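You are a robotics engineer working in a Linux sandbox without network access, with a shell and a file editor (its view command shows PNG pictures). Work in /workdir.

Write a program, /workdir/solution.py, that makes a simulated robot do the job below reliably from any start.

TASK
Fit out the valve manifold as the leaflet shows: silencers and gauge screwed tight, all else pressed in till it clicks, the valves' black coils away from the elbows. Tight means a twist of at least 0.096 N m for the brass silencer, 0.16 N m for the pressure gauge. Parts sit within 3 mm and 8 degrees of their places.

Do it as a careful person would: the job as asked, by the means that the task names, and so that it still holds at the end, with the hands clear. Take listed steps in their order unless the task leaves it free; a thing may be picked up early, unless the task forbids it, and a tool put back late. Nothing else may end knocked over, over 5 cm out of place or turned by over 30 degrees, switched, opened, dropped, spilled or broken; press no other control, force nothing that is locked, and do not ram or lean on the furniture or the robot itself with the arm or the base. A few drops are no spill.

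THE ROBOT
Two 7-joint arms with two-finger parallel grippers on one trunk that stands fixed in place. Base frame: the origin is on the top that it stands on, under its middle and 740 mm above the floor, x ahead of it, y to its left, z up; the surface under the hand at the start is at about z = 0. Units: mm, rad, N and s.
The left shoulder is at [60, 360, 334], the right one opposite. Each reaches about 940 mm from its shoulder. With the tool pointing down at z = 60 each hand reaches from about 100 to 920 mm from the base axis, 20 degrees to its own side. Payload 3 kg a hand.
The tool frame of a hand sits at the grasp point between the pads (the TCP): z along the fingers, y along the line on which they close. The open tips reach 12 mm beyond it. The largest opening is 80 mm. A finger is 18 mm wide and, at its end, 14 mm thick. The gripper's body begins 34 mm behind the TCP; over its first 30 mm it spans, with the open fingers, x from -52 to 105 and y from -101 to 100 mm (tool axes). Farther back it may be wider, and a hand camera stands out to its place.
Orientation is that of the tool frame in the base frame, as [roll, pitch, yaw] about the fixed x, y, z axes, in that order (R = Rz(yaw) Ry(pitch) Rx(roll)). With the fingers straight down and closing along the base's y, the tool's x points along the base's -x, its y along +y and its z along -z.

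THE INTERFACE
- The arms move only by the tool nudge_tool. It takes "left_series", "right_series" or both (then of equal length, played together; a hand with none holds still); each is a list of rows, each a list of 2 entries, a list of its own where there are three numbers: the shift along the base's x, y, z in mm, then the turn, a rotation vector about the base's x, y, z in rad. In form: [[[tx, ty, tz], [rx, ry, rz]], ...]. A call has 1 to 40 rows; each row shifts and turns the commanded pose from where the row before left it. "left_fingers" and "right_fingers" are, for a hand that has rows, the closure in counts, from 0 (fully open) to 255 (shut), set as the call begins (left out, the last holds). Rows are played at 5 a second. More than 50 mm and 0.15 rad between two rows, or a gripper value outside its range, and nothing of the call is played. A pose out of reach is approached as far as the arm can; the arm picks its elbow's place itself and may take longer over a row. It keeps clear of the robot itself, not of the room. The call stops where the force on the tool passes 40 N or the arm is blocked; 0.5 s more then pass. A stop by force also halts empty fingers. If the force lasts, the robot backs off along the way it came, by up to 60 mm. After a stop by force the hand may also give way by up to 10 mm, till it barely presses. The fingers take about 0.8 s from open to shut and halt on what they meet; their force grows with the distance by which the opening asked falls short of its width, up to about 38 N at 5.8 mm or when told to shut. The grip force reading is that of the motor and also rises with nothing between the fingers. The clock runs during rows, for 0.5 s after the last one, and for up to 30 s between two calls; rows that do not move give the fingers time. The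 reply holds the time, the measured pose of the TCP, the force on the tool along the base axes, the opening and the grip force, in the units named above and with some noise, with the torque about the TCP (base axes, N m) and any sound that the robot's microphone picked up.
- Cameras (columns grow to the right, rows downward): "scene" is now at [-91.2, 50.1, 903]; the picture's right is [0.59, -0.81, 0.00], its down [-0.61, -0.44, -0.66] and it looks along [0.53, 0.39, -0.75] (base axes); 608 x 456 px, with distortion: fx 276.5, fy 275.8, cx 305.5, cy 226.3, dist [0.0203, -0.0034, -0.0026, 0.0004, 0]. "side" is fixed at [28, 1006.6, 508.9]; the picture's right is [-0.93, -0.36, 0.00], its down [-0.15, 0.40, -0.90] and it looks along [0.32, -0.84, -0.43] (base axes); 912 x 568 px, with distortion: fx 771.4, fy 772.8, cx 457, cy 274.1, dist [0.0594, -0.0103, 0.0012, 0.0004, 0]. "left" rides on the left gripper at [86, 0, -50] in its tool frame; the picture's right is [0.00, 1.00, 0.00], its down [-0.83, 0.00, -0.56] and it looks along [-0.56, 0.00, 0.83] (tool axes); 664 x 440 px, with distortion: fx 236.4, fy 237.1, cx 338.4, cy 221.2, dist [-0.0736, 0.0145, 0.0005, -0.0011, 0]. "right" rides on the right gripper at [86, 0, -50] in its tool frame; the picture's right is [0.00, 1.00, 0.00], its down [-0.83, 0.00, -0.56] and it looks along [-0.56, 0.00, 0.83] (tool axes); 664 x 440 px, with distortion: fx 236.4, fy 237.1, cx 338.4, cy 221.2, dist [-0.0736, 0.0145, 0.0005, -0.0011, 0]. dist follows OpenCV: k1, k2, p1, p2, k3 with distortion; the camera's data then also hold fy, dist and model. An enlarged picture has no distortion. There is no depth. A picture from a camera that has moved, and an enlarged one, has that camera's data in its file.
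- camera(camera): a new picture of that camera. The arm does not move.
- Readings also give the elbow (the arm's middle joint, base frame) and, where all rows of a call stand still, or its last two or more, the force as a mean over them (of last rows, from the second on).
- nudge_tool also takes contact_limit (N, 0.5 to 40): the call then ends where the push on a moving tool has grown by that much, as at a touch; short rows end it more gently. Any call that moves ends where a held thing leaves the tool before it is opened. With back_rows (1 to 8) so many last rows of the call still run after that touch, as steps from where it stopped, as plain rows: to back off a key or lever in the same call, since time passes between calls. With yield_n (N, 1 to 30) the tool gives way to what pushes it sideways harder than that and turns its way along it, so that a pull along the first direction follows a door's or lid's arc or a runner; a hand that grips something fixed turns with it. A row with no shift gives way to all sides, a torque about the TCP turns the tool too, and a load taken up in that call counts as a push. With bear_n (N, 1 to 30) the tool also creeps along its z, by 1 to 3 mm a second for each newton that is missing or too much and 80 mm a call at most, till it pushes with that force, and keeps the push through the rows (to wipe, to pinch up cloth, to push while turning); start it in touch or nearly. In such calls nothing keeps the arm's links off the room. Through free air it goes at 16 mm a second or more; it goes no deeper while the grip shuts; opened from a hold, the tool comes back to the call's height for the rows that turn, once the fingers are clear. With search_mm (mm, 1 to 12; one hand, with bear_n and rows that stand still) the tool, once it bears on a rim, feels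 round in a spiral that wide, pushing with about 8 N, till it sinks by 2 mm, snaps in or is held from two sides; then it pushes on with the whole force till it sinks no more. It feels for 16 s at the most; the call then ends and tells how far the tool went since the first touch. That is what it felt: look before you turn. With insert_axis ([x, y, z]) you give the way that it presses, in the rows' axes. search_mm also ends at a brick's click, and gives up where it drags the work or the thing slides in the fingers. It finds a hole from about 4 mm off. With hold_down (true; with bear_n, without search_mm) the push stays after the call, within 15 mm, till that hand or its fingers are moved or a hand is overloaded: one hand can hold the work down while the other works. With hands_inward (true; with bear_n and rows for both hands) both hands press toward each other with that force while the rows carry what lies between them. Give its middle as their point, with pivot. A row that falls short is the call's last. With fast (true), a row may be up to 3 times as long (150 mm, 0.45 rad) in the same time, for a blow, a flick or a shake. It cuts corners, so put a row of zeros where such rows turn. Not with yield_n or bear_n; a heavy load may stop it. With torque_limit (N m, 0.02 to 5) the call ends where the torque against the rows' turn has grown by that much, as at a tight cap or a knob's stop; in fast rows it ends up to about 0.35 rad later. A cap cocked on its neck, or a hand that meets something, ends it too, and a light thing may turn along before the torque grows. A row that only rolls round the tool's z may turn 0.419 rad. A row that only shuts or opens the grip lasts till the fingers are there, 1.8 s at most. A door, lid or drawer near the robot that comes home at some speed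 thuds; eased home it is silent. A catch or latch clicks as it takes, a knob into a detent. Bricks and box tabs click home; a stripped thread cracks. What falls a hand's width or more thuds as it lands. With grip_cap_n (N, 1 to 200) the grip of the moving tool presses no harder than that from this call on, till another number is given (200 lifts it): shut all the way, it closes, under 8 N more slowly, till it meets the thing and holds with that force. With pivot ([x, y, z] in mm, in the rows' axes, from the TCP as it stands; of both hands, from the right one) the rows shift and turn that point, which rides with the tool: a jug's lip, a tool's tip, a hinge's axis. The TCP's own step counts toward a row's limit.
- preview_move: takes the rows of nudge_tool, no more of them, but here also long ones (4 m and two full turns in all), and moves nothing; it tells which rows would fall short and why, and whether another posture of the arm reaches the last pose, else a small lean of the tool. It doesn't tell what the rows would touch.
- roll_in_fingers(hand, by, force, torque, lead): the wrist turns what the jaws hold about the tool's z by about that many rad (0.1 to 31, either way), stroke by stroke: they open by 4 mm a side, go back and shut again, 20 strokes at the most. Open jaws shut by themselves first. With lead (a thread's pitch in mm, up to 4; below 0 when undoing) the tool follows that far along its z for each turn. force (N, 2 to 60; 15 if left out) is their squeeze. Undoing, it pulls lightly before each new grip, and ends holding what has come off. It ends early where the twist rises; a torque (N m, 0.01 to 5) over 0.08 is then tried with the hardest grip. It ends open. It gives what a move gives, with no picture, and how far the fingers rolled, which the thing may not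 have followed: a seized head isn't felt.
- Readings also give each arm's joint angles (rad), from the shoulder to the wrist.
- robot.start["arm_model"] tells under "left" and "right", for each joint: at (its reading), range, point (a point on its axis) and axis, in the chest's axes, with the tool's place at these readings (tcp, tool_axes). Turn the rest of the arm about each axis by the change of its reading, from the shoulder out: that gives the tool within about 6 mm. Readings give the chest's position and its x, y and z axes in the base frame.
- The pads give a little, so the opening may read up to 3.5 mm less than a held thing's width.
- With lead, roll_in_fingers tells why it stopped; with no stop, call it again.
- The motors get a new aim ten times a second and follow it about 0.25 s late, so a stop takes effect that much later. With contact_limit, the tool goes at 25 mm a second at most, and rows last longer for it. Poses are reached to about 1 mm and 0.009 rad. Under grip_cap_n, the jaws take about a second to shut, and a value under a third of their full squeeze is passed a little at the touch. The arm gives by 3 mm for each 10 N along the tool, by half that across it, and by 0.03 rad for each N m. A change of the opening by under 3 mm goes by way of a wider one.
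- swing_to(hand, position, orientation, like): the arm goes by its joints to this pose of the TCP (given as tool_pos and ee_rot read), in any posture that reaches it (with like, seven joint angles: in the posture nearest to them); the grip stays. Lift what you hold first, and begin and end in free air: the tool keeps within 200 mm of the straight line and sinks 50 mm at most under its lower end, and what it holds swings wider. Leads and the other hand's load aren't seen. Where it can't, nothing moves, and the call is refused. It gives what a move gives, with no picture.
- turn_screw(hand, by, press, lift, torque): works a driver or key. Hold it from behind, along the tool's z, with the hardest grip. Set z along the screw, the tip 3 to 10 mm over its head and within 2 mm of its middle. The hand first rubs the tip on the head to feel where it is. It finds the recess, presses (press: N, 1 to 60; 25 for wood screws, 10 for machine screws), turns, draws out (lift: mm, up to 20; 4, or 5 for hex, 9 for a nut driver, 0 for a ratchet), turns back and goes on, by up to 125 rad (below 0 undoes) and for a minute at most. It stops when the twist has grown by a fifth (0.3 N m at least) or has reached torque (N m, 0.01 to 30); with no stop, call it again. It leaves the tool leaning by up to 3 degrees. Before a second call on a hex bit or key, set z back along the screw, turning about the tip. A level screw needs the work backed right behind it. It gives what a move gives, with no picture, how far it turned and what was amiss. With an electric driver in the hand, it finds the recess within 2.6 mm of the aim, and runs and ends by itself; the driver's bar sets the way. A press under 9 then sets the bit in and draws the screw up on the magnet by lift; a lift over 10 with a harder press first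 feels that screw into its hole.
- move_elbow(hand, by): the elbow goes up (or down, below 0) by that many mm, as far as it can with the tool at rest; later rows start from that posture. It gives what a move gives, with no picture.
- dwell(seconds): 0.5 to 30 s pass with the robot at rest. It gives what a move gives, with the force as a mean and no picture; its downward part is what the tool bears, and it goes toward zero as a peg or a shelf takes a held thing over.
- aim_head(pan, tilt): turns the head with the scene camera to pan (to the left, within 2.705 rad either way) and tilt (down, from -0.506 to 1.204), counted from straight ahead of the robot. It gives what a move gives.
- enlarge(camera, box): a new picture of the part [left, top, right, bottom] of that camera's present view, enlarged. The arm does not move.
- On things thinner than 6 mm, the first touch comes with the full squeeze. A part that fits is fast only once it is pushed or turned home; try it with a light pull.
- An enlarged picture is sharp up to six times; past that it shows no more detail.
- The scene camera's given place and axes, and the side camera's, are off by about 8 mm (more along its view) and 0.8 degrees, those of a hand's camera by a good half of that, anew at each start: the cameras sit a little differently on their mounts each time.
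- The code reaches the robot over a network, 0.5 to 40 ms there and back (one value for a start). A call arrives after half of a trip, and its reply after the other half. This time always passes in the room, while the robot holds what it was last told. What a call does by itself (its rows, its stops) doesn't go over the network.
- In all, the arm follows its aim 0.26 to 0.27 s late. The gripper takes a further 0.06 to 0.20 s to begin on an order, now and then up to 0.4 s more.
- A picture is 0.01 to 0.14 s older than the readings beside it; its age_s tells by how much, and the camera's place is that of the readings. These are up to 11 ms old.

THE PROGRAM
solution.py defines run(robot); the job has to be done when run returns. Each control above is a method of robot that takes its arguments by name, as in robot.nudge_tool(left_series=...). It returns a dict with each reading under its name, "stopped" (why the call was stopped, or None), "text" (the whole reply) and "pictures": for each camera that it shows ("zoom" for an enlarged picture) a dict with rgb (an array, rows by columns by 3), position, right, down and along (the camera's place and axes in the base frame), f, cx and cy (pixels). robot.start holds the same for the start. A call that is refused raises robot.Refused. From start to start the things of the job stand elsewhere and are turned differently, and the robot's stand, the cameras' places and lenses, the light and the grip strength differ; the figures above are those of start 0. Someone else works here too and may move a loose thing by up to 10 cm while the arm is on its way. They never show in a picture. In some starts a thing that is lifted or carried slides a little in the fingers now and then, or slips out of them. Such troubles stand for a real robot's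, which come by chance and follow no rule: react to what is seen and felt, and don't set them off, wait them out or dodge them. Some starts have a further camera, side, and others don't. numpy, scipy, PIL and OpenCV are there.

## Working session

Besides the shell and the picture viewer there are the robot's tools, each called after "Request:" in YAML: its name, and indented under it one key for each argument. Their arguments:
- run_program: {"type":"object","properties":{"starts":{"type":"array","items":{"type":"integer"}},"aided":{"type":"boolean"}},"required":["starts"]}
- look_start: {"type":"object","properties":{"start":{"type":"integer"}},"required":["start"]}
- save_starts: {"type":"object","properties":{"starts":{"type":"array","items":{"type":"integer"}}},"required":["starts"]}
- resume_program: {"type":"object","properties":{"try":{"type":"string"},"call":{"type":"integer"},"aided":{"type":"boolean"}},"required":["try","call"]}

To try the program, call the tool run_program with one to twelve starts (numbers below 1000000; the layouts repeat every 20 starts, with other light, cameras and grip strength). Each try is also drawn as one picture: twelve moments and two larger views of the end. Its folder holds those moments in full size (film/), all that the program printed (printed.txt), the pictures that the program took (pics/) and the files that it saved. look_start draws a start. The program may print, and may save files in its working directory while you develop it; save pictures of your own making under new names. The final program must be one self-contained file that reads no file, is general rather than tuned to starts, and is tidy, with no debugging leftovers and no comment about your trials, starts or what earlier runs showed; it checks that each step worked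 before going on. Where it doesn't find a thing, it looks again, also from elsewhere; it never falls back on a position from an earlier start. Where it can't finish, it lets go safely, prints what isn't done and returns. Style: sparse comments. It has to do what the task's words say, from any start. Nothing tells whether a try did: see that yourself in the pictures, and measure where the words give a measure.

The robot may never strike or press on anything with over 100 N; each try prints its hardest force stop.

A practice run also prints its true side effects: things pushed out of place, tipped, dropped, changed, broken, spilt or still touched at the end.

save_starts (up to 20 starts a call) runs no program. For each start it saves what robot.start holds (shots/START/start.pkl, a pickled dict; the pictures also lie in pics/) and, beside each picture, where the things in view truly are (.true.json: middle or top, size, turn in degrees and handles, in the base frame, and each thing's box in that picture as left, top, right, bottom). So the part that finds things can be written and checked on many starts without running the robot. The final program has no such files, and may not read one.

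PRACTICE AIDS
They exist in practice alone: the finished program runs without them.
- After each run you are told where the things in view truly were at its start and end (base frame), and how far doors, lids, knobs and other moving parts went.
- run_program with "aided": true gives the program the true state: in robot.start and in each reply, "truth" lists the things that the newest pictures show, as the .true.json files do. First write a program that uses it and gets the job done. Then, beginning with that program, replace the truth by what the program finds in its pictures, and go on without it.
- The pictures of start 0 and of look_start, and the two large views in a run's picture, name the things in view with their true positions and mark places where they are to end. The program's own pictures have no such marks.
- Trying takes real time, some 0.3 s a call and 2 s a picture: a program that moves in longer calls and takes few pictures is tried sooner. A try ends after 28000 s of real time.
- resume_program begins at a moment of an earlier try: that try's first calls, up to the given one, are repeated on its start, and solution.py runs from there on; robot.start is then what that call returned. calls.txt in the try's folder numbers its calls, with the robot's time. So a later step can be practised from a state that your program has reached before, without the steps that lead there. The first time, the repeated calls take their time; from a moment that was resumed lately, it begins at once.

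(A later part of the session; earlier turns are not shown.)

```bash
cd /workdir && cat src/f_find.py src/g_world.py
```

```text
# ---------------------------------------------------------------- finding things by their colours

SURE = 1.05


def tones(view):
    """Red against green, blue against green, and lightness, at half the picture's size."""
    red, green, blue = np.log(view.smooth[::2, ::2] + 6).transpose(2, 0, 1)
    return np.dstack([red - green, blue - green, (red + green + blue) / 3])


def bench_tone(views):
    every = np.vstack([tones(v)[::4, ::4].reshape(-1, 3) for v in views])
    return np.median(every[np.abs(every[:, 1] - every[:, 0] - 0.32) < 0.19], 0)


@functools.lru_cache(maxsize=None)
def hand_solid(opening):
    return Solid(*[("robot", block(*box)) for box in np.vstack([fingers(opening), PALM[:1]])])


class Sight:
    """How well each pixel fits each colour, and what the known things in a picture already account for."""

    def __init__(self, view, bench, known):
        self.view = view
        a, b, light = (tones(view) - bench + [-0.17, 0.12, 0]).astype(np.float32).transpose(2, 0, 1)
        measures = (np.degrees(np.arctan2(b, a)) - 40) % 360 + 40, np.hypot(a, b), light
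        self.fits = np.ones((len(COLOURS),) + a.shape, np.float32)
        for fit, ranges in zip(self.fits, COLOURS.values()):
            for value, low, high, soft in zip(measures, ranges[::2], ranges[1::2], (8, 0.05, 0.4)):
                fit *= np.clip(np.minimum(value - low, high - value) / soft + 0.5, 0, 1)
        deep = np.clip((-1.1 - light) / 0.3, 0, 1) * (measures[1] < 0.33)
        self.fits[TINT["black"]] = np.maximum(self.fits[TINT["black"]], deep)
        self.fits[TINT["bench"]] *= 1 - 0.6 * deep
        # What is small and stands out from a holder or from the manifold is no part of it.
        window = np.ones((int(11 * min(view.scale(view.on_plane(view.size / 2, 20)), 6)) | 1,) * 2)
        light = cv2.blur(light, (3, 3))
        for colour, way in (("dark", cv2.MORPH_TOPHAT), ("metal", cv2.MORPH_BLACKHAT)):
            self.fits[TINT[colour]] *= np.clip(2 - cv2.morphologyEx(light, way, window) / 0.25, 0, 1)
        self.depth, self.explained = np.full(a.shape, np.inf, np.float32), self.fits[0].copy()
        self.behind = np.zeros(a.shape, np.uint8)
        self.depth[[0, -1]] = self.depth[:, [0, -1]] = 0
        for solid, T in [(hand_solid(round(opening)), T) for opening, T in view.hands] + list(known):
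            self.add(solid, T)

    def cells(self, pixels):
        return tuple(np.clip(pixels[..., k] / 2 + 0.5, 0, self.depth.shape[1 - k] - 1).astype(int) for k in (1, 0))

    def add(self, solid, T):
        rows, columns = self.cells(self.view.project(apply(T, solid.hull)))
        i, j = np.mgrid[rows.min():rows.max() + 1, columns.min():columns.max() + 1]
        met = depths(solid, T, self.view, np.dstack([j, i]) * 2)
        front = met.min(0) < self.depth[i, j]
        i, j, met = i[front], j[front], met[:, front]
        self.depth[i, j], self.behind[i, j] = met.min(0), solid.tints[met.argmin(0)]
        self.explained[i, j] = self.fits[self.behind[i, j], i, j]

    def evidence(self, colours, cells=(Ellipsis,)):
        fit = self.fits[(colours,) + cells]
        return fit - np.maximum(self.explained[cells], 0.5 - 0.5 * fit)


def agreement(solid, poses, sights):
    """For each pose, the area that speaks for it less the area against it; and its area in view."""
    points, colours, outside, areas = solid.looks
    total, shown = np.zeros((2, len(poses)))
    for sight in sights:
        camera = inverse(poses) @ sight.view.pose
        way = ((camera[:, :3, 3] - solid.middle) @ WAYS.T).argmax(1)
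        local = (points[way] - camera[:, None, :3, 3]) @ camera[:, :3, :3]
        cells = sight.cells(local[..., :2] * (sight.view.f / np.maximum(local[..., 2:], 1)) + sight.view.centre)
        seen = (local[..., 2] > 1) & (local[..., 2] < sight.depth[cells] + 2)
        value = sight.evidence(colours[way], cells)
        value = np.where(outside[way], -np.maximum(value, 0), value)
        total += (value * seen * areas[way]).sum(1)
        shown += ((seen & ~outside[way]) * areas[way]).sum(1)
    return total, shown


def showing(sights, point, radius):
    return [s for s in sights if s.view.shows(s.view.project(point), -radius * s.view.scale(point))]


def unrest(kind, poses, ground):
    """From 0 to 1, how far a part would float above or sink into the ground."""
    points = apply(poses, kind.skin)
    above, below = (points[..., 2] - heights.under(points) for heights in ground.bounds)
    misses = np.maximum(above.min(-1), -below.min(-1))
    body = kind.skin[:, 2] > -0.1
    in_hole = (poses[..., 2, 2] > 0.97) & (ground.under(poses[..., :3, 3]) > 15)
    seated = np.maximum(above[..., body].min(-1), -below[..., body].min(-1))
    return np.clip((np.where(in_hole, np.minimum(misses, seated), misses) - 1.5) / 6, 0, 1)


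def climb(solid, poses, sights, spread, ground=None, rounds=12, tries=20):
    """Each pose wanders towards more agreement, by steps that shrink from spread (3 mm, 3 degrees)."""
    middle = pose(solid.middle)
    poses, rows = poses @ middle, np.arange(len(poses))
    for size in np.geomspace(1, 0.15, rounds):
        steps = RNG.normal(0, size, (len(poses), tries, 6)) * np.r_[spread[:3], np.radians(spread[3:])]
        steps *= RNG.random(steps.shape) < 0.6
        steps[:, 0] = 0
        turns = Rotation.from_rotvec(steps[..., 3:].reshape(-1, 3)).as_matrix().reshape(-1, tries, 3, 3)
        tried = pose(poses[:, None, :3, 3] + steps[..., :3], turns @ poses[:, None, :3, :3])
        flat = tried.reshape(-1, 4, 4) @ inverse(middle)
        scores, shown = agreement(solid, flat, sights)
        if ground:
            scores -= 0.2 * shown * unrest(solid, flat, ground)
        scores = scores.reshape(-1, tries)
        poses = tried[rows, scores.argmax(1)]
    order = np.argsort(-scores.max(1))
    return poses[order] @ inverse(middle)


def resting_poses(kind, piece, spot, floor):
    """Ways in which a part may stand or lie with one piece about a spot, and the group that each belongs to."""
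    rolls = (0, 90, 180, 270) if kind.repeat == 360 else (0,)
    stances = [turn(Y, tilt) for tilt in (0, 180)] + [turn(Y, t) @ turn(Z, r) for t in (60, 90) for r in rolls]
    shifts = np.array([[x, y, 0] for x in (-1, 0, 1) for y in (-1, 0, 1)]) * kind.radius / 4.5
    anchor, poses, groups = kind.corners[piece].mean(0), [], []
    for k, stance in enumerate(stances):
        lowest = ((kind.hull - anchor) @ stance.T)[:, 2].min()
        for z in {0, floor, max(floor - kind.stem, 0) * (k == 0)}:
            for yaw in range(0, 360 if k > 1 or kind.repeat == 360 else 1, 20):
                R = turn(Z, yaw) @ stance
                poses.append(pose(np.r_[spot[:2], z - lowest] - R @ anchor + shifts, R))
                groups += [4 * k + yaw // 90] * len(shifts)
    return np.concatenate(poses), np.array(groups)


def likely_spots(kind, piece, sights, region):
    """Places on the bench where the pictures agree on a patch of a piece's colour, each with a merit."""
    grid = np.stack(np.mgrid[region[0, 0]:region[1, 0]:4, region[0, 1]:region[1, 1]:4, 8:59:10], -1).astype(np.float32)
    main = kind.tints[piece]
    others = set(kind.tints) - {main, TINT["metal"]}
    width = np.sort(np.ptp(kind.corners[piece], axis=0))[:2].mean()
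    sums, counts = np.zeros(grid.shape[:3]), np.full(grid.shape[:3], 0.7)
    for sight in sights:
        view = sight.view
        size = view.scale(view.on_plane(view.size / 2, 15)) / 2
        patch = np.maximum(sight.evidence(main), 0)
        patch = cv2.GaussianBlur(patch, (0, 0), size * width / 4) - cv2.blur(patch, (int(size * kind.radius * 2),) * 2)
        if others:
            trim = cv2.blur(np.max([sight.evidence(colour) for colour in others], 0), (2, 2))
            patch *= np.maximum(cv2.dilate(trim, np.ones((int(size * kind.radius * 2),) * 2)), 0.4)
        cells = sight.cells(view.project(grid))
        seen = (grid - view.pose[:3, 3]) @ view.pose[:3, 2] < sight.depth[cells]
        sums += patch[cells] * seen
        counts += seen
    merit = sums / counts
    peaks = np.argwhere((merit == ndimage.maximum_filter(merit, (7, 7, 11))) & (merit > 0.04))
    return [(merit[tuple(p)], piece, grid[tuple(p)]) for p in peaks]


def refine(solid, T, sights, reaches=(2, 1.2, 0.7, 0.5), stiffness=(0.3,) * 6, axes=np.eye(3)):
    """Fits a solid's rims to the edges in the pictures; also gives the share of the rims that found one.

    Stiffness holds it to the given pose, for each mm along and each degree about the axes.
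    """
    prior = T
    hold = np.array(stiffness) * np.repeat([1, 180 / np.pi], 3)
    hold = hold[:, None] * np.kron(np.eye(2), axes.T)
    for reach in reaches:
        rows, misses, weights = [np.zeros((0, 6))], [[]], [[]]
        for sight in sights:
            view = sight.view
            scale = view.scale(apply(T, solid.middle[None])[0])
            points, normals, _ = outline(solid, T, view, max(scale * solid.radius / 25, 2.5))
            points = apply(T, points)
            pixels = view.project(points)
            depth = (points - view.pose[:3, 3]) @ view.pose[:3, 2]
            free = np.all([depth < sight.depth[sight.cells(pixels + k * normals)] + 4 for k in (-2, 3)], 0)
            if free.sum() < 3:
                continue
            points, normals, pixels = points[free], normals[free], pixels[free]
            offsets, sure = find_edges(view, pixels, normals, max(reach * scale, 1.2))
            slopes = np.transpose([((view.project(points + e * 0.01) - pixels) * normals).sum(1) for e in (X, Y, Z)])
            slopes *= 100 / scale
            rows.append(np.c_[slopes, np.cross(points - T[:3, 3], slopes)])
            misses.append(offsets / scale)
            weights.append(sure * min(scale / 3, 1.5))
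        rows, misses, weights = np.vstack(rows), np.concatenate(misses), np.concatenate(weights)
        step = np.zeros(6)
        for _ in range(6):
            w = weights / (1 + ((misses - rows @ step) / (0.4 * reach)) ** 2)
            step = np.linalg.solve(rows.T * w @ rows + hold.T @ hold,
                                   rows.T * w @ misses + hold.T @ hold @ difference(T, prior))
        T = stepped(T, step)
    found = (weights > 0.15) & (np.abs(misses - rows @ step) < 0.6)
    return T, found.sum() / (len(found) + 10)


def quality(solid, T, sights):
    total, shown = agreement(solid, T[None], sights)
    return total[0] / (shown[0] + 0.2 * solid.radius ** 2)


def unlike(kind, A, B):
    axes = 0 if kind.repeat == 360 else 2
    return np.abs(A[:3, axes:3] - B[:3, axes:3]).max() > 0.35 or np.linalg.norm(A[:3, 3] - B[:3, 3]) > 6


def mark(kind, T, sights, ground=None, **options):
    """A pose after fitting, and its mark: about 1.4 for the real thing."""
    T, edges = refine(kind, T, sights, **options)
    return T, quality(kind, T, sights) + edges - (0.4 * unrest(kind, T, ground) if ground else 0)


def distinct(kind, poses):
    kept = []
    for T in poses:
        if all(unlike(kind, T, U) for U in kept):
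            kept.append(T)
    return kept


def examine(kind, piece, spot, sights, ground, effort):
    """The best pose, with its mark, for a part that has one piece at about a spot."""
    poses, groups = resting_poses(kind, piece, spot, ground.under(spot + ring(8, 0, 6)).max())
    scores, shown = agreement(kind, poses, sights)
    order = np.argsort(-scores + 0.1 * shown * unrest(kind, poses, ground))
    firsts = order[np.sort(np.unique(groups[order], return_index=True)[1])]
    firsts = firsts[(np.arange(len(firsts)) < 3 * effort) | (groups[firsts] < 4)]
    poses = climb(kind, poses[firsts], sights, (4, 4, 0, 0, 0, 12), ground, rounds=8, tries=14)
    if quality(kind, poses[0], sights) < 0.08:
        return poses[0], 0
    upright = [T for T in poses if T[2, 2] > 0.99][:2]
    freed = climb(kind, poses[:2 * effort], sights, (2, 2, 2, 8, 8, 6), ground, rounds=10, tries=16)
    poses = distinct(kind, upright) + distinct(kind, freed)[:effort]
    fitted = sorted((mark(kind, T, sights, ground, reaches=(2, 1.2)) for T in poses), key=lambda f: -f[1])
    return max((mark(kind, T, sights, ground, reaches=(1.2, 0.7, 0.5)) for T, _ in fitted[:2]), key=lambda f: f[1])


def polish(kind, T, sights, ground):
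    """Tries the poses that look much the same, and those close by."""
    body = pose(kind.corners[0].mean(0))
    best = mark(kind, T, sights, ground)
    for a, b in itertools.product((0, 90, 180, 270), (0, 180)):
        twin = T @ body @ pose(R=turn(X, a) @ turn(Z, b)) @ inverse(body)
        if unlike(kind, T, twin) and quality(kind, twin, sights) > quality(kind, T, sights) - 0.3:
            best = max(best, mark(kind, twin, sights, ground), key=lambda f: f[1])
    for _ in range(4 if best[0][2, 2] > 0.998 else 16):
        near = stepped(best[0] @ body, RNG.normal(0, [1, 1, 1.5, 0.12, 0.12, 0.08])) @ inverse(body)
        best = max(best, mark(kind, near, sights, ground), key=lambda f: f[1])
    return best


def fit_held(kind, expected, sights, tool):
    """The pose of a part between the fingers, with its mark; it may have slid or swung in them."""
    axes, spun = tool[:3, :3], kind.repeat == 60
    guesses = [expected @ pose(R=turn(Z, yaw)) for yaw in ((0, 20, 40) if spun else (0,))]
    firm = max((mark(kind, T, sights, stiffness=(0.7, 1.5, 0.7, 1, 1, 0.7), axes=axes) for T in guesses),
               key=lambda f: f[1])
    swung = np.array([tool @ pose(R=turn(Y, angle)) @ inverse(tool) @ firm[0] for angle in (0, 0, 15, -15, 40, -40)])
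    loose = distinct(kind, [firm[0], *climb(kind, swung, sights, (3, 3, 3, 4, 4, 4))])[:4]
    loose = max((mark(kind, T, sights, stiffness=(0.2, 0.5, 0.2, 0.3, 0.1, 0.3), axes=axes) for T in loose),
                key=lambda f: f[1])
    DEBUG("   held", firm[1], loose[1], local(expected, firm[0], axes), local(expected, loose[0], axes))  # DEV
    return loose if loose[1] > firm[1] + 0.06 else firm


def search(kind, sights, region, ground, count):
    """Where in a region of the bench count parts of a kind may be, as poses with their marks, the best first."""
    spots = [spot for piece in kind.cues for spot in likely_spots(kind, piece, sights, region)]
    found = []
    for _, piece, spot in sorted(spots, key=lambda spot: -spot[0])[:8 + 6 * count]:
        sure = [T for T, merit in found if merit > SURE]
        if len(sure) < count and all(np.linalg.norm(kind.centre(T) - spot) > kind.radius for T in sure):
            found.append(examine(kind, piece, spot, showing(sights, spot, kind.radius / 2), ground, 3))
    kept = []
    for T, merit in sorted(found, key=lambda f: -f[1]):
        if all(np.linalg.norm(kind.centre(T) - kind.centre(U)) > max(kind.radius / 2, 14) for U, _ in kept):
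            kept.append((T, merit))
    return kept


def find_fixture(solid, sights, region):
    """The pose of a large thing that stands flat on the bench, about square to the robot."""
    poses = pose(np.mgrid[region[0, 0]:region[1, 0]:25, region[0, 1]:region[1, 1]:35, :1].reshape(3, -1).T)
    poses = poses[np.argsort(-agreement(solid, poses, sights)[0])[:4]]
    T = climb(solid, poses, sights, (12, 12, 0, 0, 0, 5), rounds=16)[0]
    return refine(solid, T, sights, (8, 4, 2, 1), (0.1, 0.1, 30, 30, 30, 0.1))[0]


def clutter(sights, region):
    """The heights of all else that stands on the bench, and where the bench has been seen to be bare."""
    (left, near), (right, far) = region[:, :2].astype(int) // 2 * 2
    grid = np.stack(np.mgrid[left:right:2, near:far:2, 5:62:7], -1).astype(np.float32)
    plain, odd = np.zeros((2,) + grid.shape[:3])
    for sight in sights:
        cells = sight.cells(sight.view.project(grid))
        seen = (grid - sight.view.pose[:3, 3]) @ sight.view.pose[:3, 2] < sight.depth[cells]
        seen &= sight.behind[cells] != TINT["robot"]
        seen &= sight.evidence(TINT["black"], cells) < 0.3
        plain += seen * (sight.explained[cells] > 0.3)
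        odd += seen * (sight.explained[cells] <= 0.3)
    filled = ndimage.binary_opening(odd > 5 * plain, np.ones((3, 3, 1)))
    levels = np.cumprod(filled, axis=2).sum(2)
    maps = Heights(), Heights()
    for heights, values in zip(maps, (np.where(levels > 1, 7 * levels + 3, 0), plain[..., 0] > 0)):
        i, j = heights.cells(np.array([left, near]))
        heights.grid[i:i + right - left, j:j + far - near] = np.kron(values, np.ones((2, 2)))
    return maps


# ---------------------------------------------------------------- what is where

class Part:
    """Its pose is None while it is held; hole is the manifold's hole that it stands in, fast or not yet."""

    def __init__(self, kind, T):
        self.kind, self.pose, self.hole, self.fast = kind, T, None, False
        self.moves, self.tries, self.doubted = 0, collections.Counter(), False


class World:
    """All that has been seen on the bench, and the ways of looking for it."""

    def __init__(self, rig):
        self.rig, self.parts, self.tones, self.mishaps = rig, [], {}, []
        self.plate = self.site = self.fixed = self.ground = self.base = self.bare = None

    def things(self, but=()):
        return [(part.kind, part.pose) for part in self.parts if part.pose is not None and part not in but]

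    def loose(self, kind=None):
        return [p for p in self.parts if p.hole is None and p.pose is not None and kind in (None, p.kind)]

    def missing(self, kind):
        return sum(k is kind for k, _ in STEPS) - sum(part.kind is kind for part in self.parts)

    def occupant(self, hole):
        return next((part for part in self.parts if part.hole == hole), None)

    def seat(self, hole):
        return self.plate @ pose(HOLES[hole])

    def sight(self, view, but=(), backdrop=True):
        """Without the backdrop, the things that may be of any colour don't account for anything."""
        pedestals = [(PEDESTAL, pose(arm.shoulder * [1, 1, 0])) for arm in self.rig.arms.values()]
        known = [(solid, T) for solid, T in pedestals + self.fixed if backdrop or TINT["robot"] not in solid.tints]
        return Sight(view, self.tones[view.hand], known + self.things(but))

    def assume(self, heights):
        self.base = heights
        self.rig.furniture = heights.surface()
        self.update()

    def update(self):
        """Travel keeps above what is known, and above any part that may have been moved unseen."""
        self.rig.floor = Heights(np.maximum(self.base.plus(self.things()).widened(15).grid, 55))

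    # ---- the first look round

    def begin(self):
        rig = self.rig
        self.assume(Heights().plus([(slab([x, -700, 0], [800, 900, z]), np.eye(4)) for x, z in UNSEEN]))
        for hand in HANDS:
            rig.nudge(hand, (370 - rig.tool(hand)[2, 3]) * Z, **{hand + "_fingers": 0})
        for hand in HANDS:
            rig.park(hand)
        views = []
        for x, y in itertools.product((380, 300, 460), (230, 50, 350, 140, -80)):
            with contextlib.suppress(Trouble):
                seen = rig.sweep("right", np.array([x, y, 370]), np.array([[100, -300, 0], [600, 700, 0]]))
                views += seen
                self.plate = find_manifold(seen)
            if self.plate is not None:
                break
        else:
            raise Trouble("the manifold was not found")
        self.site = self.plate[:3, 3] * [1, 1, 0]
        self.assume(Heights().plus([(solid, pose(self.site)) for solid in WORKPLACE + UNSURVEYED]))
        holes = []
        for hand in HANDS[::-1]:
            views += self.sweeps(hand)
            holes += self.views_of_holes(hand)
            self.tones[hand] = bench_tone([view for view in views if view.hand == hand])
        self.plate, error = calibrate(holes, self.plate, rig.mounts)
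        DEBUG("plate", self.plate[:3, 3], error)  # DEV
        if error > 1:
            raise Trouble("the cameras could not be calibrated on the manifold")
        self.survey(views)

    def sweeps(self, hand, shift=(0, 0)):
        self.rig.park(OTHER[hand])
        TAG[0] = "sweep"  # DEV
        views = []
        for spot in SWEEPS[hand]:
            with contextlib.suppress(Trouble):
                views += self.rig.sweep(hand, self.site + np.r_[np.add(spot, shift), 360], self.site + REGION)
        return views

    def views_of_holes(self, hand):
        TAG[0] = "cal"  # DEV
        views = []
        for k, (azimuth, far, y) in enumerate(((0, 300, 0), (60, 170, -20), (110, 300, 0), (180, 170, -10),
                                               (250, 300, 0), (300, 170, 20))):
            point = self.plate[:3, 3] + y * Y
            eyes = np.array([point + direction(azimuth + off, tilt) * far
                             for off in (0, 25, -25, 50, -50) for tilt in ((30, 20) if k % 3 else (5, 15))])
            with contextlib.suppress(Trouble):
                views.append(self.rig.look(hand, point, eyes, far * 0.95, np.arange(10) / 4, (15, 0, -15)[k % 3]))
        return views

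    def survey(self, views):
        """Finds the leaflets, the holders, the parts that are loose and whatever else is in the way."""
        self.parts = [part for part in self.parts if part.hole is not None]
        self.fixed = [(MANIFOLD, self.plate)] + [(solid, pose(self.site)) for solid in WORKPLACE]
        sights = [self.sight(view) for view in views]
        for solid, region in [(LEAFLET, LEAFLET_REGION)] * 2 + [(HOLDER, REGION)] * 2:
            self.fixed.append((PRINTED if solid is LEAFLET else solid, find_fixture(solid, sights, self.site + region)))
            for sight in sights:
                sight.add(*self.fixed[-1])
        self.ground = Heights().plus(self.fixed[:1] + self.fixed[-2:])
        known = Heights().plus(self.fixed + [(UNSURVEYED[0], pose(self.site))])
        self.assume(Heights(np.maximum(known.grid, 62)))
        self.gather(sights, self.site + REGION)
        others, self.bare = clutter([self.sight(view) for view in views], self.site + REGION)
        self.assume(Heights(np.maximum(known.grid, others.grid)))

    # ---- parts

    def gather(self, sights, region):
        """Searches the pictures for the missing parts and has a close look at each likely one."""
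        hints = {}
        for kind in filter(self.missing, KINDS):
            found = search(kind, sights, region, self.ground, self.missing(kind))
            DEBUG(" hints", kind.name, [(kind.centre(T).round(), round(m, 2)) for T, m in found[:4]])  # DEV
            hints[kind] = [T for T, merit in found if merit > 0.4][:self.missing(kind) + 3]
            for T, sight in itertools.product(hints[kind][:self.missing(kind)], sights):
                sight.add(kind, T)
        while guesses := [Part(kind, hints[kind].pop(0)) for kind in hints
                          for _ in range(min(self.missing(kind), len(hints[kind])))]:
            self.parts += guesses
            for part in sorted(guesses, key=lambda part: -part.pose[1, 3]):
                self.inspect(part)

    def hands_for(self, point):
        """Both hands, first the one that gets to a point more easily."""
        def effort(hand):
            far = np.linalg.norm((point - self.rig.arms[hand].shoulder)[:2])
            return max(abs(far - 520), 170) + 30 * (self.rig.tool(hand)[2, 3] > 380)
        return sorted(HANDS, key=effort)

    def close_view(self, part, earlier):
        """A picture of a part from a side that shows it well and that no earlier picture was taken from."""
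        centre = part.kind.centre(part.pose)
        ways = np.array([direction(azimuth, tilt) for azimuth in range(0, 360, 30) for tilt in (20, 35)])
        lines = apply(part.pose, part.kind.skin[::4])[:, None] + ways[:, None, None] * np.arange(4, 120, 4)[:, None]
        costs = np.tile([0.4, 0], 12) + 5 * (self.base.plus(self.things([part])).headroom(lines) < 0).mean(1)
        for view in earlier:
            costs += 10 * np.maximum(ways @ unit(view.pose[:3, 3] - centre) - 0.7, 0)
        for hand in self.hands_for(centre):
            with contextlib.suppress(Trouble):
                self.rig.park(OTHER[hand])
                return self.rig.look(hand, centre, centre + ways * 210, 170, costs)
        raise Trouble(f"no hand can look at the {part.kind.name}")

    def inspect(self, part):
        """Measures a loose part from close by; it is forgotten if it isn't there."""
        TAG[0] = "near"  # DEV
        kind, views = part.kind, [self.close_view(part, [])]
        for enough in (1.25, 0.95):
            views.append(self.close_view(part, views))
            sights = [self.sight(view, [part]) for view in views]
            spot = apply(part.pose, kind.corners[0]).mean(0)
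            T = max(examine(kind, 0, spot, sights, self.ground, 5), mark(kind, part.pose, sights, self.ground),
                    key=lambda f: f[1])[0]
            part.pose, merit = polish(kind, T, sights, self.ground)
            if merit < 0.75 or merit > enough + 0.25 * (part.pose[2, 2] < 0.99 and len(views) < 3):
                break
        DEBUG(" seen", describe(kind, part.pose), merit, len(views))  # DEV
        if merit < 0.95:
            self.parts.remove(part)
        self.update()
        return part in self.parts

    def look_round(self, point):
        """Looks for the missing parts round a point, and notices the parts there that have been moved."""
        TAG[0] = "round"  # DEV
        hand, views = self.hands_for(point)[0], []
        region = np.clip(point + [[-150], [150]], *(self.site + REGION))
        self.rig.park(OTHER[hand])
        for shift in ([40, -70], [-60, 0], [40, 70]):
            with contextlib.suppress(Trouble):
                views += self.rig.sweep(hand, np.r_[np.minimum(region.mean(0)[:2] + shift, self.site[:2] + 220), 350], region)
        for part in self.loose():
            centre = part.kind.centre(part.pose)
            near = [self.sight(view, [part]) for view in views if view.shows(view.project(centre), 20)]
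            if len(near) > 1 and mark(part.kind, part.pose, near, stiffness=(3,) * 6)[1] < 0.7:
                self.parts.remove(part)
        self.gather([self.sight(view) for view in views], region)

    def complete(self, kind):
        """Looks all over the bench again, from other places each time, till a loose part of a kind is known."""
        for _ in range(3):
            if not self.loose(kind):
                self.survey([view for hand in HANDS for view in self.sweeps(hand, RNG.uniform(-50, 30, 2))])
        if not self.loose(kind):
            raise Hopeless(f"no {kind.name} is to be found")
```

```bash
cd /workdir && cat src/h_plan.py
```

```text
# ---------------------------------------------------------------- ways to take a part, pass it on and put it in

# A grip is the tool's pose in the part's frame, with the width between the pads.
Grip = collections.namedtuple("Grip", "pose width")
# A path leads from free air to the work.
Visit = collections.namedtuple("Visit", "cost hand grip opening path", defaults=(None,) * 4)
NO_WAY = Visit(np.inf)


def first(option):
    return option[0]


def cheapest(options):
    return min(options, key=first)


def coaxial(grip):
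    return tilt_of(grip.pose) < 4 and np.hypot(*grip.pose[:2, 3]) < 1.8


def tilt_of(poses):
    return np.degrees(np.arccos(np.clip(-poses[..., 2, 2], -1, 1)))


def drawn_back(T, by):
    return T @ pose(np.multiply.outer(by, -Z))


def off_the_bench(tools, width):
    """How far the hands at these poses must draw back for their tips to clear the bench."""
    lowest = tools[..., 2, 3] - np.abs(tools[..., 2, :3]) @ [9, width / 2 + 19, 12]
    return np.maximum(1.6 - lowest, 0) / np.abs(tools[..., 2, 2])


def grips(kind, T, steepest):
    """The grips that take a part at T from above, each with a cost."""
    up = T[2, :3]
    level = np.degrees(np.arctan2(*(up if abs(up[2]) < 0.99 else T[0, :3])[1::-1]))
    found = []
    for axis, low, high, extra in kind.holds:
        middle, size = np.add(low, high) / 2, np.subtract(high, low)
        if axis is None:
            yaws = [level + a for a in range(0, 360, 15)] + [0, 180] * (kind.repeat == 360)
            frames, width = [turn(Z, yaw) for yaw in yaws], size[0]
            contacts = middle + np.outer(np.arange(0.5, size[2]) - size[2] / 2, Z)
        else:
            frames = [np.array([np.roll(axis, 1), way, np.cross(np.roll(axis, 1), way)]).T for way in (axis, -axis)]
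            width = size @ axis
            contacts = middle + np.array(list(itertools.product(*(
                np.arange(1, s, 2) - s / 2 if across else [0] for s, across in zip(size, axis == 0)))))
        for R in (frame @ turn(Y, angle) for frame in frames for angle in range(0, 360, 15)):
            if -up @ R[:, 2] < np.cos(np.radians(steepest)) or abs(up @ R[:, 1]) > 0.55:
                continue
            x, _, z = ((contacts - middle) @ R).T
            steps = np.arange(-5, 6) * (2.5 if axis is None else 6)
            tcp = np.array(list(itertools.product(steps[np.abs(steps) < np.abs(x).max() + 6], [0], z.min() - 12
                                                  + np.array([4.3, 5.5, 7, 9, 11, 14, 17, 20, 24]))))
            tcp[:, 2] -= off_the_bench(T @ pose(middle + tcp @ R.T, R), width)
            tcp = np.unique(tcp.round(2), axis=0)
            dx, dz = x - tcp[:, :1], z - tcp[:, 2:]
            pads = (np.abs(dx) < 9) & (dz > -6) & (dz < 12)
            count = np.maximum(pads.sum(1), 1)
            span = count if axis is None else 2 * np.sqrt(count)
            off = np.abs((dx * pads).sum(1)) / count, np.abs(((dz - 3) * pads).sum(1)) / count
            points = (kind.surface - middle) @ R
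            wide = points[np.abs(points[:, 1]) > width / 2 + 0.3] - tcp[:, None]
            free = ~((np.abs(wide[..., 0]) < 10.5) & (wide[..., 2] < 13.5)).any(1) & (points[:, 2].min() - tcp[:, 2] > -30)
            places = middle + tcp @ R.T
            costs = (extra + 2.5 * np.maximum(1 - span / 15, 0) + 0.12 * off[0] + 0.08 * off[1]
                     + 0.04 * np.abs((places - kind.middle) @ R[:, 0]) * (axis is not None))
            for k in np.flatnonzero(free & (span > (5.5 if axis is None else 9)) & (off[0] < 5.8) & (off[1] < 5.5)):
                found.append((costs[k], Grip(pose(places[k], R), width)))
    return found


def rough_grips(kind, T):
    """Grips from any side, for tight places; the part may turn as the fingers close on it."""
    found = []
    for yaw, pitch in itertools.product(range(0, 360, 5), range(-50, 51, 5)):
        R = T[:3, :3].T @ pointing_down(yaw) @ turn(Y, pitch)
        points = (kind.surface - kind.middle) @ R
        for along in kind.radius / 4.5 * np.arange(-2, 3):
            strip = points[np.abs(points[:, 0] - along) < 10.5] - along * X
            tcp = np.array([[along, 0, strip[:, 2].min(initial=0) + depth] for depth in (-3, 3)])
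            for z in set((tcp[:, 2] - off_the_bench(T @ pose(kind.middle + tcp @ R.T, R), 0)).round(2)):
                between = strip[strip[:, 2] < z + 13.5]
                if len(between) < 30 or points[:, 2].min() < z - 30:
                    continue
                low, high = between[:, 1].min(), between[:, 1].max()
                touched = np.array([between[np.abs(between[:, 1] - y) < 1].mean(0)[::2] for y in (low, high)])
                if 7 < high - low < 66 and touched[:, 1].max() < z + 9.5:
                    cost = (np.linalg.norm(touched[0] - touched[1]) + np.abs(touched[:, 0]).max() + abs(along) / 3) / 4
                    place = kind.middle + R @ [along, (low + high) / 2, z]
                    found.append((cost, Grip(pose(place, R), 2 * np.ceil((high - low) / 2))))
    return found


def top_side(kind, grip):
    """The direction in a part that is best put on top, given how it is held."""
    back = -grip.pose[:3, 2]
    if abs(back[2]) > 0.66:
        return Z * np.sign(back[2])
    if kind.repeat < 360:
        return unit(back * [1, 1, 0])
    return Y * np.sign(back[1]) if abs(back[1]) > 0.66 else back


@functools.lru_cache(maxsize=None)
def hand_points(opening):
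    return (box_skin(fingers(opening), 3).astype(np.float32),
            np.vstack([box_skin(PALM[[0, 1, 3, 4]], 8), box_skin(PALM[[2, 5, 6, 7]], 16)]).astype(np.float32))


def hands_gap(A, width, B, opening, spacing):
    """The least distance between a hand at A and one that comes straight up to any of the poses B."""
    stations = drawn_back((inverse(A) @ B)[..., None, :, :], np.array([0, 12, 35])).astype(np.float32)
    points = hand_skin(round(opening), spacing) if spacing else box_skin(fingers(opening)[::3], 9)
    return box_distance(apply(stations, points), np.vstack([PALM, fingers(width)]) if spacing else fingers(width)).min(-1)


def pass_gap(held, taken, spacing):
    """The least distance between the hands while one takes over and the other draws back."""
    return np.minimum(hands_gap(held.pose, held.width, taken.pose, taken.width + 9, spacing),
                      hands_gap(taken.pose, taken.width, held.pose, held.width + 9, spacing))


class Planner:
    """Plans for one part among all the rest. The parts that are given as gone are only supposed to be so."""

    def __init__(self, world, part, hole=None, gone=()):
        self.world, self.rig, self.part, self.kind, self.hole = world, world.rig, part, part.kind, hole
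        self.heights = world.base.plus(world.things([part, *gone]))
        self.maps = {by: self.heights.widened(by) for by in (2, 3, 5, 9)}
        self.efforts = {}

    def tightness(self, poses, opening):
        """A cost for how near a hand at each of the poses is to things; infinite where it would touch."""
        tips, palm = hand_points(round(opening * 2) / 2)
        poses, costs = poses.astype(np.float32), np.zeros(len(poses))
        for points, grades in ((tips[::7], [(2, 1.3, np.inf)]), (palm, [(5, 2, np.inf), (9, 5, 1.5)]),
                               (tips, [(2, 1.3, np.inf), (3, 1.3, 1.5), (5, 1.3, 1)])):
            open_still = np.isfinite(costs)
            placed = apply(poses[open_still], points)
            for by, above, cost in grades:
                costs[open_still] += np.where(self.maps[by].headroom(placed) < above, cost, 0)
        return costs

    def openings(self, poses, widths, margins):
        """For each pose the least cost, and the opening that has it."""
        costs = np.full((len(margins), len(poses)), np.inf)
        for (k, (margin, cost)), width in itertools.product(enumerate(margins), set(widths)):
            which = (widths == width) & (costs.min(0) > cost)
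            costs[k, which] = cost + self.tightness(poses[which], width + margin)
        return costs.min(0), widths + np.array(margins)[costs.argmin(0), 0]

    def visit(self, cost, hand, grip, opening, T, loaded):
        """How a hand gets to T, coming down in the plane of its pads."""
        load = apply(inverse(grip.pose), self.kind.skin[:None if loaded else 0])
        outward = (T[:3, 3] - self.rig.arms[hand].shoulder) * [1, 1, 0]
        cost += 4 * sum(failed.hand == hand and np.less(gap(failed.path[2], T), (12, 20)).all()
                        for failed in self.world.mishaps)
        # Close to its own base an arm can hold the tool upright only low down, so it comes in from farther out.
        for rise, out in [(35, 0)] + [(self.kind.stem + 8, 35)] * int(np.linalg.norm(outward) < 230):
            above = shifted(T, rise * unit(Z - T[2, 1] * T[:3, 1] * (not loaded)))
            top = shifted(above, out * unit(outward))
            path = [shifted(top, max(self.rig.too_low(top, opening, load), 12) * Z), above, T]
            key = hand, loaded, out, (T[:3, :3] * 12).round().astype(int).tobytes(), (T[:3, 3] // 25).tobytes()
            if key not in self.efforts:
                self.efforts[key] = self.rig.reach(hand, path)[0]
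            slope = np.linspace(*path[:2], 8)
            if np.isfinite(self.efforts[key]) and (not out or self.maps[3].headroom(
                    apply(slope, np.vstack([load, *hand_points(round(opening))]))).min() > 2):
                return Visit(cost + 0.6 * self.efforts[key] + out / 25, hand, grip, opening, path)
        return NO_WAY

    def better(self, best, visit):
        """The cheaper visit; as its effort may be that of a similar one, a new one's reach is made sure of."""
        return visit if visit.cost < best.cost and self.rig.reach(visit.hand, visit.path)[1] is not None else best

    # ---- taking

    def picks(self, rough):
        """Grips with room for the fingers, each with its cost and opening, the cheapest first."""
        options = rough_grips(self.kind, self.part.pose) if rough else grips(self.kind, self.part.pose, 47)
        costs, found = zip(*options or [(np.inf, Grip(np.eye(4), 0))])
        poses = self.part.pose @ np.array([grip.pose for grip in found])
        tight, openings = self.openings(poses, np.array([grip.width for grip in found]), ((13, 0), (8, 0.5), (5, 1.8)))
        costs = costs + tight + 0.03 * tilt_of(poses) + 4 * np.abs(poses[:, 2, 1])
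        chosen, counts = [], collections.Counter()
        for k in np.argsort(costs)[:np.isfinite(costs).sum()]:
            T, standing = poses[k], self.part.pose[2, 2] > 0.9
            key = (T[:3, :3].round(1) + 0).tobytes(), standing and T[2, 3] // 3.5
            if abs(T[2, 1]) > 0.05:
                stations = shifted(T, np.outer([8, 18, 35], unit(Z - T[2, 1] * T[:3, 1])))
                if np.isinf(self.tightness(stations, openings[k])).any():
                    continue
            counts[key] += 1
            if counts[key] <= (1 if standing else 2 if rough else 12):
                chosen.append((costs[k], found[k], openings[k]))
        return chosen

    def plan(self, onward, rough=False):
        """The best way to take the part, given the cost of going on from each hand and grip."""
        best, least = NO_WAY, np.inf
        for cost, grip, opening in self.picks(rough)[:250]:
            if cost + 0.8 * least > best.cost:
                break
            for hand in HANDS:
                visit = self.visit(cost, hand, grip, opening, self.part.pose @ grip.pose, False)
                if visit.cost < best.cost:
                    total = visit.cost + onward(hand, grip)
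                    least = min(least, total - cost)
                    best = self.better(best, visit._replace(cost=total))
        return best

    # ---- putting in

    def screwing(self):
        """The grip for screwing the part in, at every yaw."""
        body = self.kind.corners[0]
        return [Grip(pose((body[:, 2].max() - 7) * Z, pointing_down(yaw)), 2 * body[:, 0].max())
                for yaw in range(0, 360, 15)]

    def room_at_hole(self):
        """Whether the part has room in its hole, and the fingers all round one that is screwed in."""
        seat, turns = self.world.seat(self.hole), self.screwing()
        if self.heights.under(apply(seat, self.kind.surface)).max() > PLATE_HEIGHT + 2:
            return False
        tips = apply(seat @ np.array([grip.pose for grip in turns]), hand_points(1.42 * turns[0].width + 4)[0])
        return not self.kind.torque or self.maps[2].headroom(tips).min() > 1.3

    def seats(self, found):
        """For each of the grips, the tool poses that are as good at the hole, their costs and openings to let go."""
        poses = np.array([grip.pose for grip in found])[:, None]
        if self.kind.repeat < 360:
            yaws = np.degrees(np.arctan2(poses[:, 0, 1, 1], poses[:, 0, 0, 1]))
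            poses = pose(R=[[turn(Z, a - yaw) for a in range(0, 360, 30)] for yaw in yaws]) @ poses
        widths = np.repeat([grip.width for grip in found], poses.shape[1])
        costs, openings = self.openings(self.world.seat(self.hole) @ poses.reshape(-1, 4, 4), widths, ((9, 0), (4.5, 0.5)))
        more = [[0.04 * tilt_of(grip.pose) + 4 * (self.kind.torque > 0 and not coaxial(grip))] for grip in found]
        return poses, costs.reshape(len(found), -1) + more, openings.reshape(len(found), -1)

    def seating(self, hand, grip):
        """How a hand puts the part into its hole."""
        best = NO_WAY
        for held, cost, opening in sorted(zip(*(a[0] for a in self.seats([grip]))), key=lambda seat: seat[1]):
            if cost + 0.3 < best.cost and tilt_of(held) < 33:
                T = self.world.seat(self.hole) @ held
                best = self.better(best, self.visit(cost, hand, Grip(held, grip.width), opening, T, True))
        return best

    def takings(self):
        """The grips with which there is room to put the part in: their costs with and without the seat's."""
        costs, found = zip(*[(cost, grip) for cost, grip in grips(self.kind, self.world.seat(self.hole), 32)
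                             if self.kind.repeat == 360 or grip.pose[1, 1] > 0.999])
        ranks, chosen, counts = costs + self.seats(found)[1].min(1), [], collections.Counter()
        for k in np.argsort(ranks)[:np.isfinite(ranks).sum()]:
            key = (found[k].pose[:3, :3].round(1) + 0).tobytes()
            counts[key] += 1
            if counts[key] <= 20:
                chosen.append((ranks[k], costs[k], found[k]))
        return chosen

    def passing(self, hand, held):
        """The grip with which the other hand takes the part over, and the cost of that and of putting it in."""
        options = self.takings
        if self.kind.repeat < 360:
            yaw = np.degrees(np.arctan2(held.pose[1, 1], held.pose[0, 1]))
            options = [(rank, cost, Grip(pose(R=turn(Z, yaw + a)) @ grip.pose, grip.width))
                       for rank, cost, grip in options[:25] for a in range(0, 360, 30)]
        options = [option for option in options if option[2].pose[:3, 2] @ held.pose[:3, 2] < 0.4]
        gaps = np.zeros(len(options))
        for width in {grip.width for _, _, grip in options}:
            which = [k for k, option in enumerate(options) if option[2].width == width]
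            gaps[which] = pass_gap(held, Grip(np.array([options[k][2].pose for k in which]), width), 0)
        ranked = sorted(((rank + 0.4 * max(5 - free, 0), cost + 0.4 * max(5 - free, 0), grip)
                         for (rank, cost, grip), free in zip(options, gaps) if free > 2.2), key=first)
        best = NO_WAY
        for rank, cost, grip in itertools.islice((o for o in ranked if self.reaches(OTHER[hand], o[2])), 30):
            if rank + 4 < best.cost and pass_gap(held, grip, 20) > 2.2 and pass_gap(held, grip, 4) > 2.2:
                best = cheapest([best, Visit(3 + cost + self.seating(OTHER[hand], grip).cost, OTHER[hand], grip)])
        return best

    def reaches(self, hand, grip):
        """Whether a hand may get to the hole with a grip; a round part can still be turned to suit it."""
        T = self.world.seat(self.hole) @ grip.pose
        return self.kind.repeat < 360 or self.visit(0, hand, grip, grip.width + 9, T, True).hand is not None

    def meeting(self, giver, held, taken):
        """Where the hands meet: the giver's visit and the taker's."""
        taker = OTHER[giver]
        left, right = (grip.pose for grip in ((held, taken) if giver == "left" else (taken, held)))
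        across = unit(right[:3, 2] - left[:3, 2])
        up = -left[:3, 2] - right[:3, 2] + 0.05 * left[:3, 0]
        ahead = unit(np.cross(across, up))
        square = np.array([ahead, across, np.cross(ahead, across)])
        options = []
        for x, y, z, yaw, pitch in itertools.product((330, 400), (-60, 60), (150, 220), (0, 35, -35), range(0, 360, 30)):
            R = turn(Z, yaw) @ turn(Y, pitch) @ square
            T = pose([x, y, z] - R @ self.kind.middle, R)
            tilts = tilt_of(T @ np.array([held.pose, taken.pose]))
            if tilts.max() < 100:
                options.append((z / 80 + abs(yaw) / 70 + tilts.sum() / 90 + RNG.random() * 0.5, T))
        best, load = (NO_WAY, NO_WAY), apply(inverse(held.pose), self.kind.skin)
        for cost, T in sorted(options, key=first):
            give, take = drawn_back(T @ held.pose, np.array([0, 35, 70])), drawn_back(T @ taken.pose, np.array([70, 35, 0]))
            if cost + 1.5 > best[0].cost:
                break
            if self.rig.too_low(give[0], held.width, load) > -5 or self.rig.too_low(take[-1], taken.width + 9) > -5:
                continue
            effort, q = self.rig.reach(giver, give)
            if cost + effort < best[0].cost:
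                more = self.rig.reach(taker, take, q, hands_meet=True)[0]
                if cost + effort + more < best[0].cost:
                    best = (Visit(cost + effort + more, giver, held, held.width + 9, give),
                            Visit(more, taker, taken, taken.width + 9, take))
        return best

    def fastening(self):
        """How a hand gets at the part in its hole: round it to screw it in, or shut on its top to press it."""
        if self.kind.torque:
            options = [(grip, grip.width + 10) for grip in self.screwing()]
        else:
            options = [(Grip(pose(self.kind.button + 12 * Z, pointing_down(yaw) @ turn(Y, lean)), 0), 0)
                       for yaw in (0, 180) for lean in (0, 15, -15)]
        upright = pose(self.part.pose[:3, 3], self.world.plate[:3, :3])
        visits = [self.visit(self.tightness(upright @ grip.pose[None], opening)[0] + 2 * self.part.tries[hand]
                             + 0.3 * tilt_of(grip.pose), hand, grip, opening, upright @ grip.pose, False)
                  for grip, opening in options for hand in HANDS]
        return functools.reduce(self.better, sorted(visits, key=first), NO_WAY)

    # ---- putting down

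    def putting(self, hand, grip, up):
        """How a hand puts the part down, with its direction up on top, on a bare spot that both hands reach."""
        stance = Rotation.align_vectors([Z], [up])[0].as_matrix()
        tips = apply(pose(R=stance) @ grip.pose, hand_points(round(grip.width + 10))[0])
        z = max(-(self.kind.hull @ up).min(), 1.6 - tips[:, 2].min())
        best = NO_WAY
        for cost, spot in self.spots:
            if cost + 0.5 > best.cost:
                break
            turns = np.array([turn(Z, yaw) @ stance for yaw in range(0, 360, 30)])
            poses = pose(spot + z * Z - turns @ self.kind.middle * [1, 1, 0], turns) @ grip.pose
            for T, tight in zip(poses, self.tightness(poses, grip.width + 10)):
                if cost + tight < best.cost:
                    best = self.better(best, self.visit(cost + tight, hand, grip, grip.width + 10, T, True))
        return best

    def spots(self):
        free = ndimage.distance_transform_edt((self.heights.grid < 1) & (self.world.bare.grid > 0))[::10, ::10]
        places = np.dstack([*np.indices(free.shape) * 10 + Heights.CORNER[:, None, None], np.zeros(free.shape)])
        costs = np.where(free > self.kind.radius + 3, np.maximum(65 - free, 0) / 10, np.inf)
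        for arm in self.rig.arms.values():
            costs += np.maximum(np.abs(np.linalg.norm((places - arm.shoulder)[..., :2], axis=2) - 510) - 200, 0) / 30
        costs += np.maximum(110 - np.linalg.norm(places - self.world.site - 100 * Y * np.clip(
            (places[..., 1:2] - self.world.site[1]) / 100, -1, 1), axis=2), 0) / 15
        costs += np.maximum(260 - places[..., 0], 0) / 50
        found = []
        while len(found) < 5 and np.isfinite(costs.min()):
            spot = places.reshape(-1, 3)[costs.argmin()]
            found.append((costs.min(), spot))
            costs[np.linalg.norm(places - spot, axis=2) < 45] = np.inf
        return found

    # ---- all together

    @property
    def detour(self):
        """The cost of putting the part down and taking it anew."""
        return 11 + 6 * self.part.moves

    def onward(self, hand, grip):
        """The cost of getting the part into its hole from a grip, by the best of the three ways."""
        cost = self.seating(hand, grip).cost
        if cost > 6:
            cost = min(cost, self.passing(hand, grip).cost)
        return min(cost, self.detour)

    def fetching(self):
        """The best way to take the part, for its hole or, without one, to put it aside; and whether it is rough."""
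        if self.hole is None:
            exact = self.plan(lambda *_: self.detour)
        elif self.room_at_hole() and self.takings:
            exact = self.plan(self.onward)
        else:
            return NO_WAY, False
        rough = self.plan(lambda *_: self.detour + 2, True) if exact.cost > self.detour + 5 else NO_WAY
        return (rough, True) if rough.cost < exact.cost else (exact, False)
```

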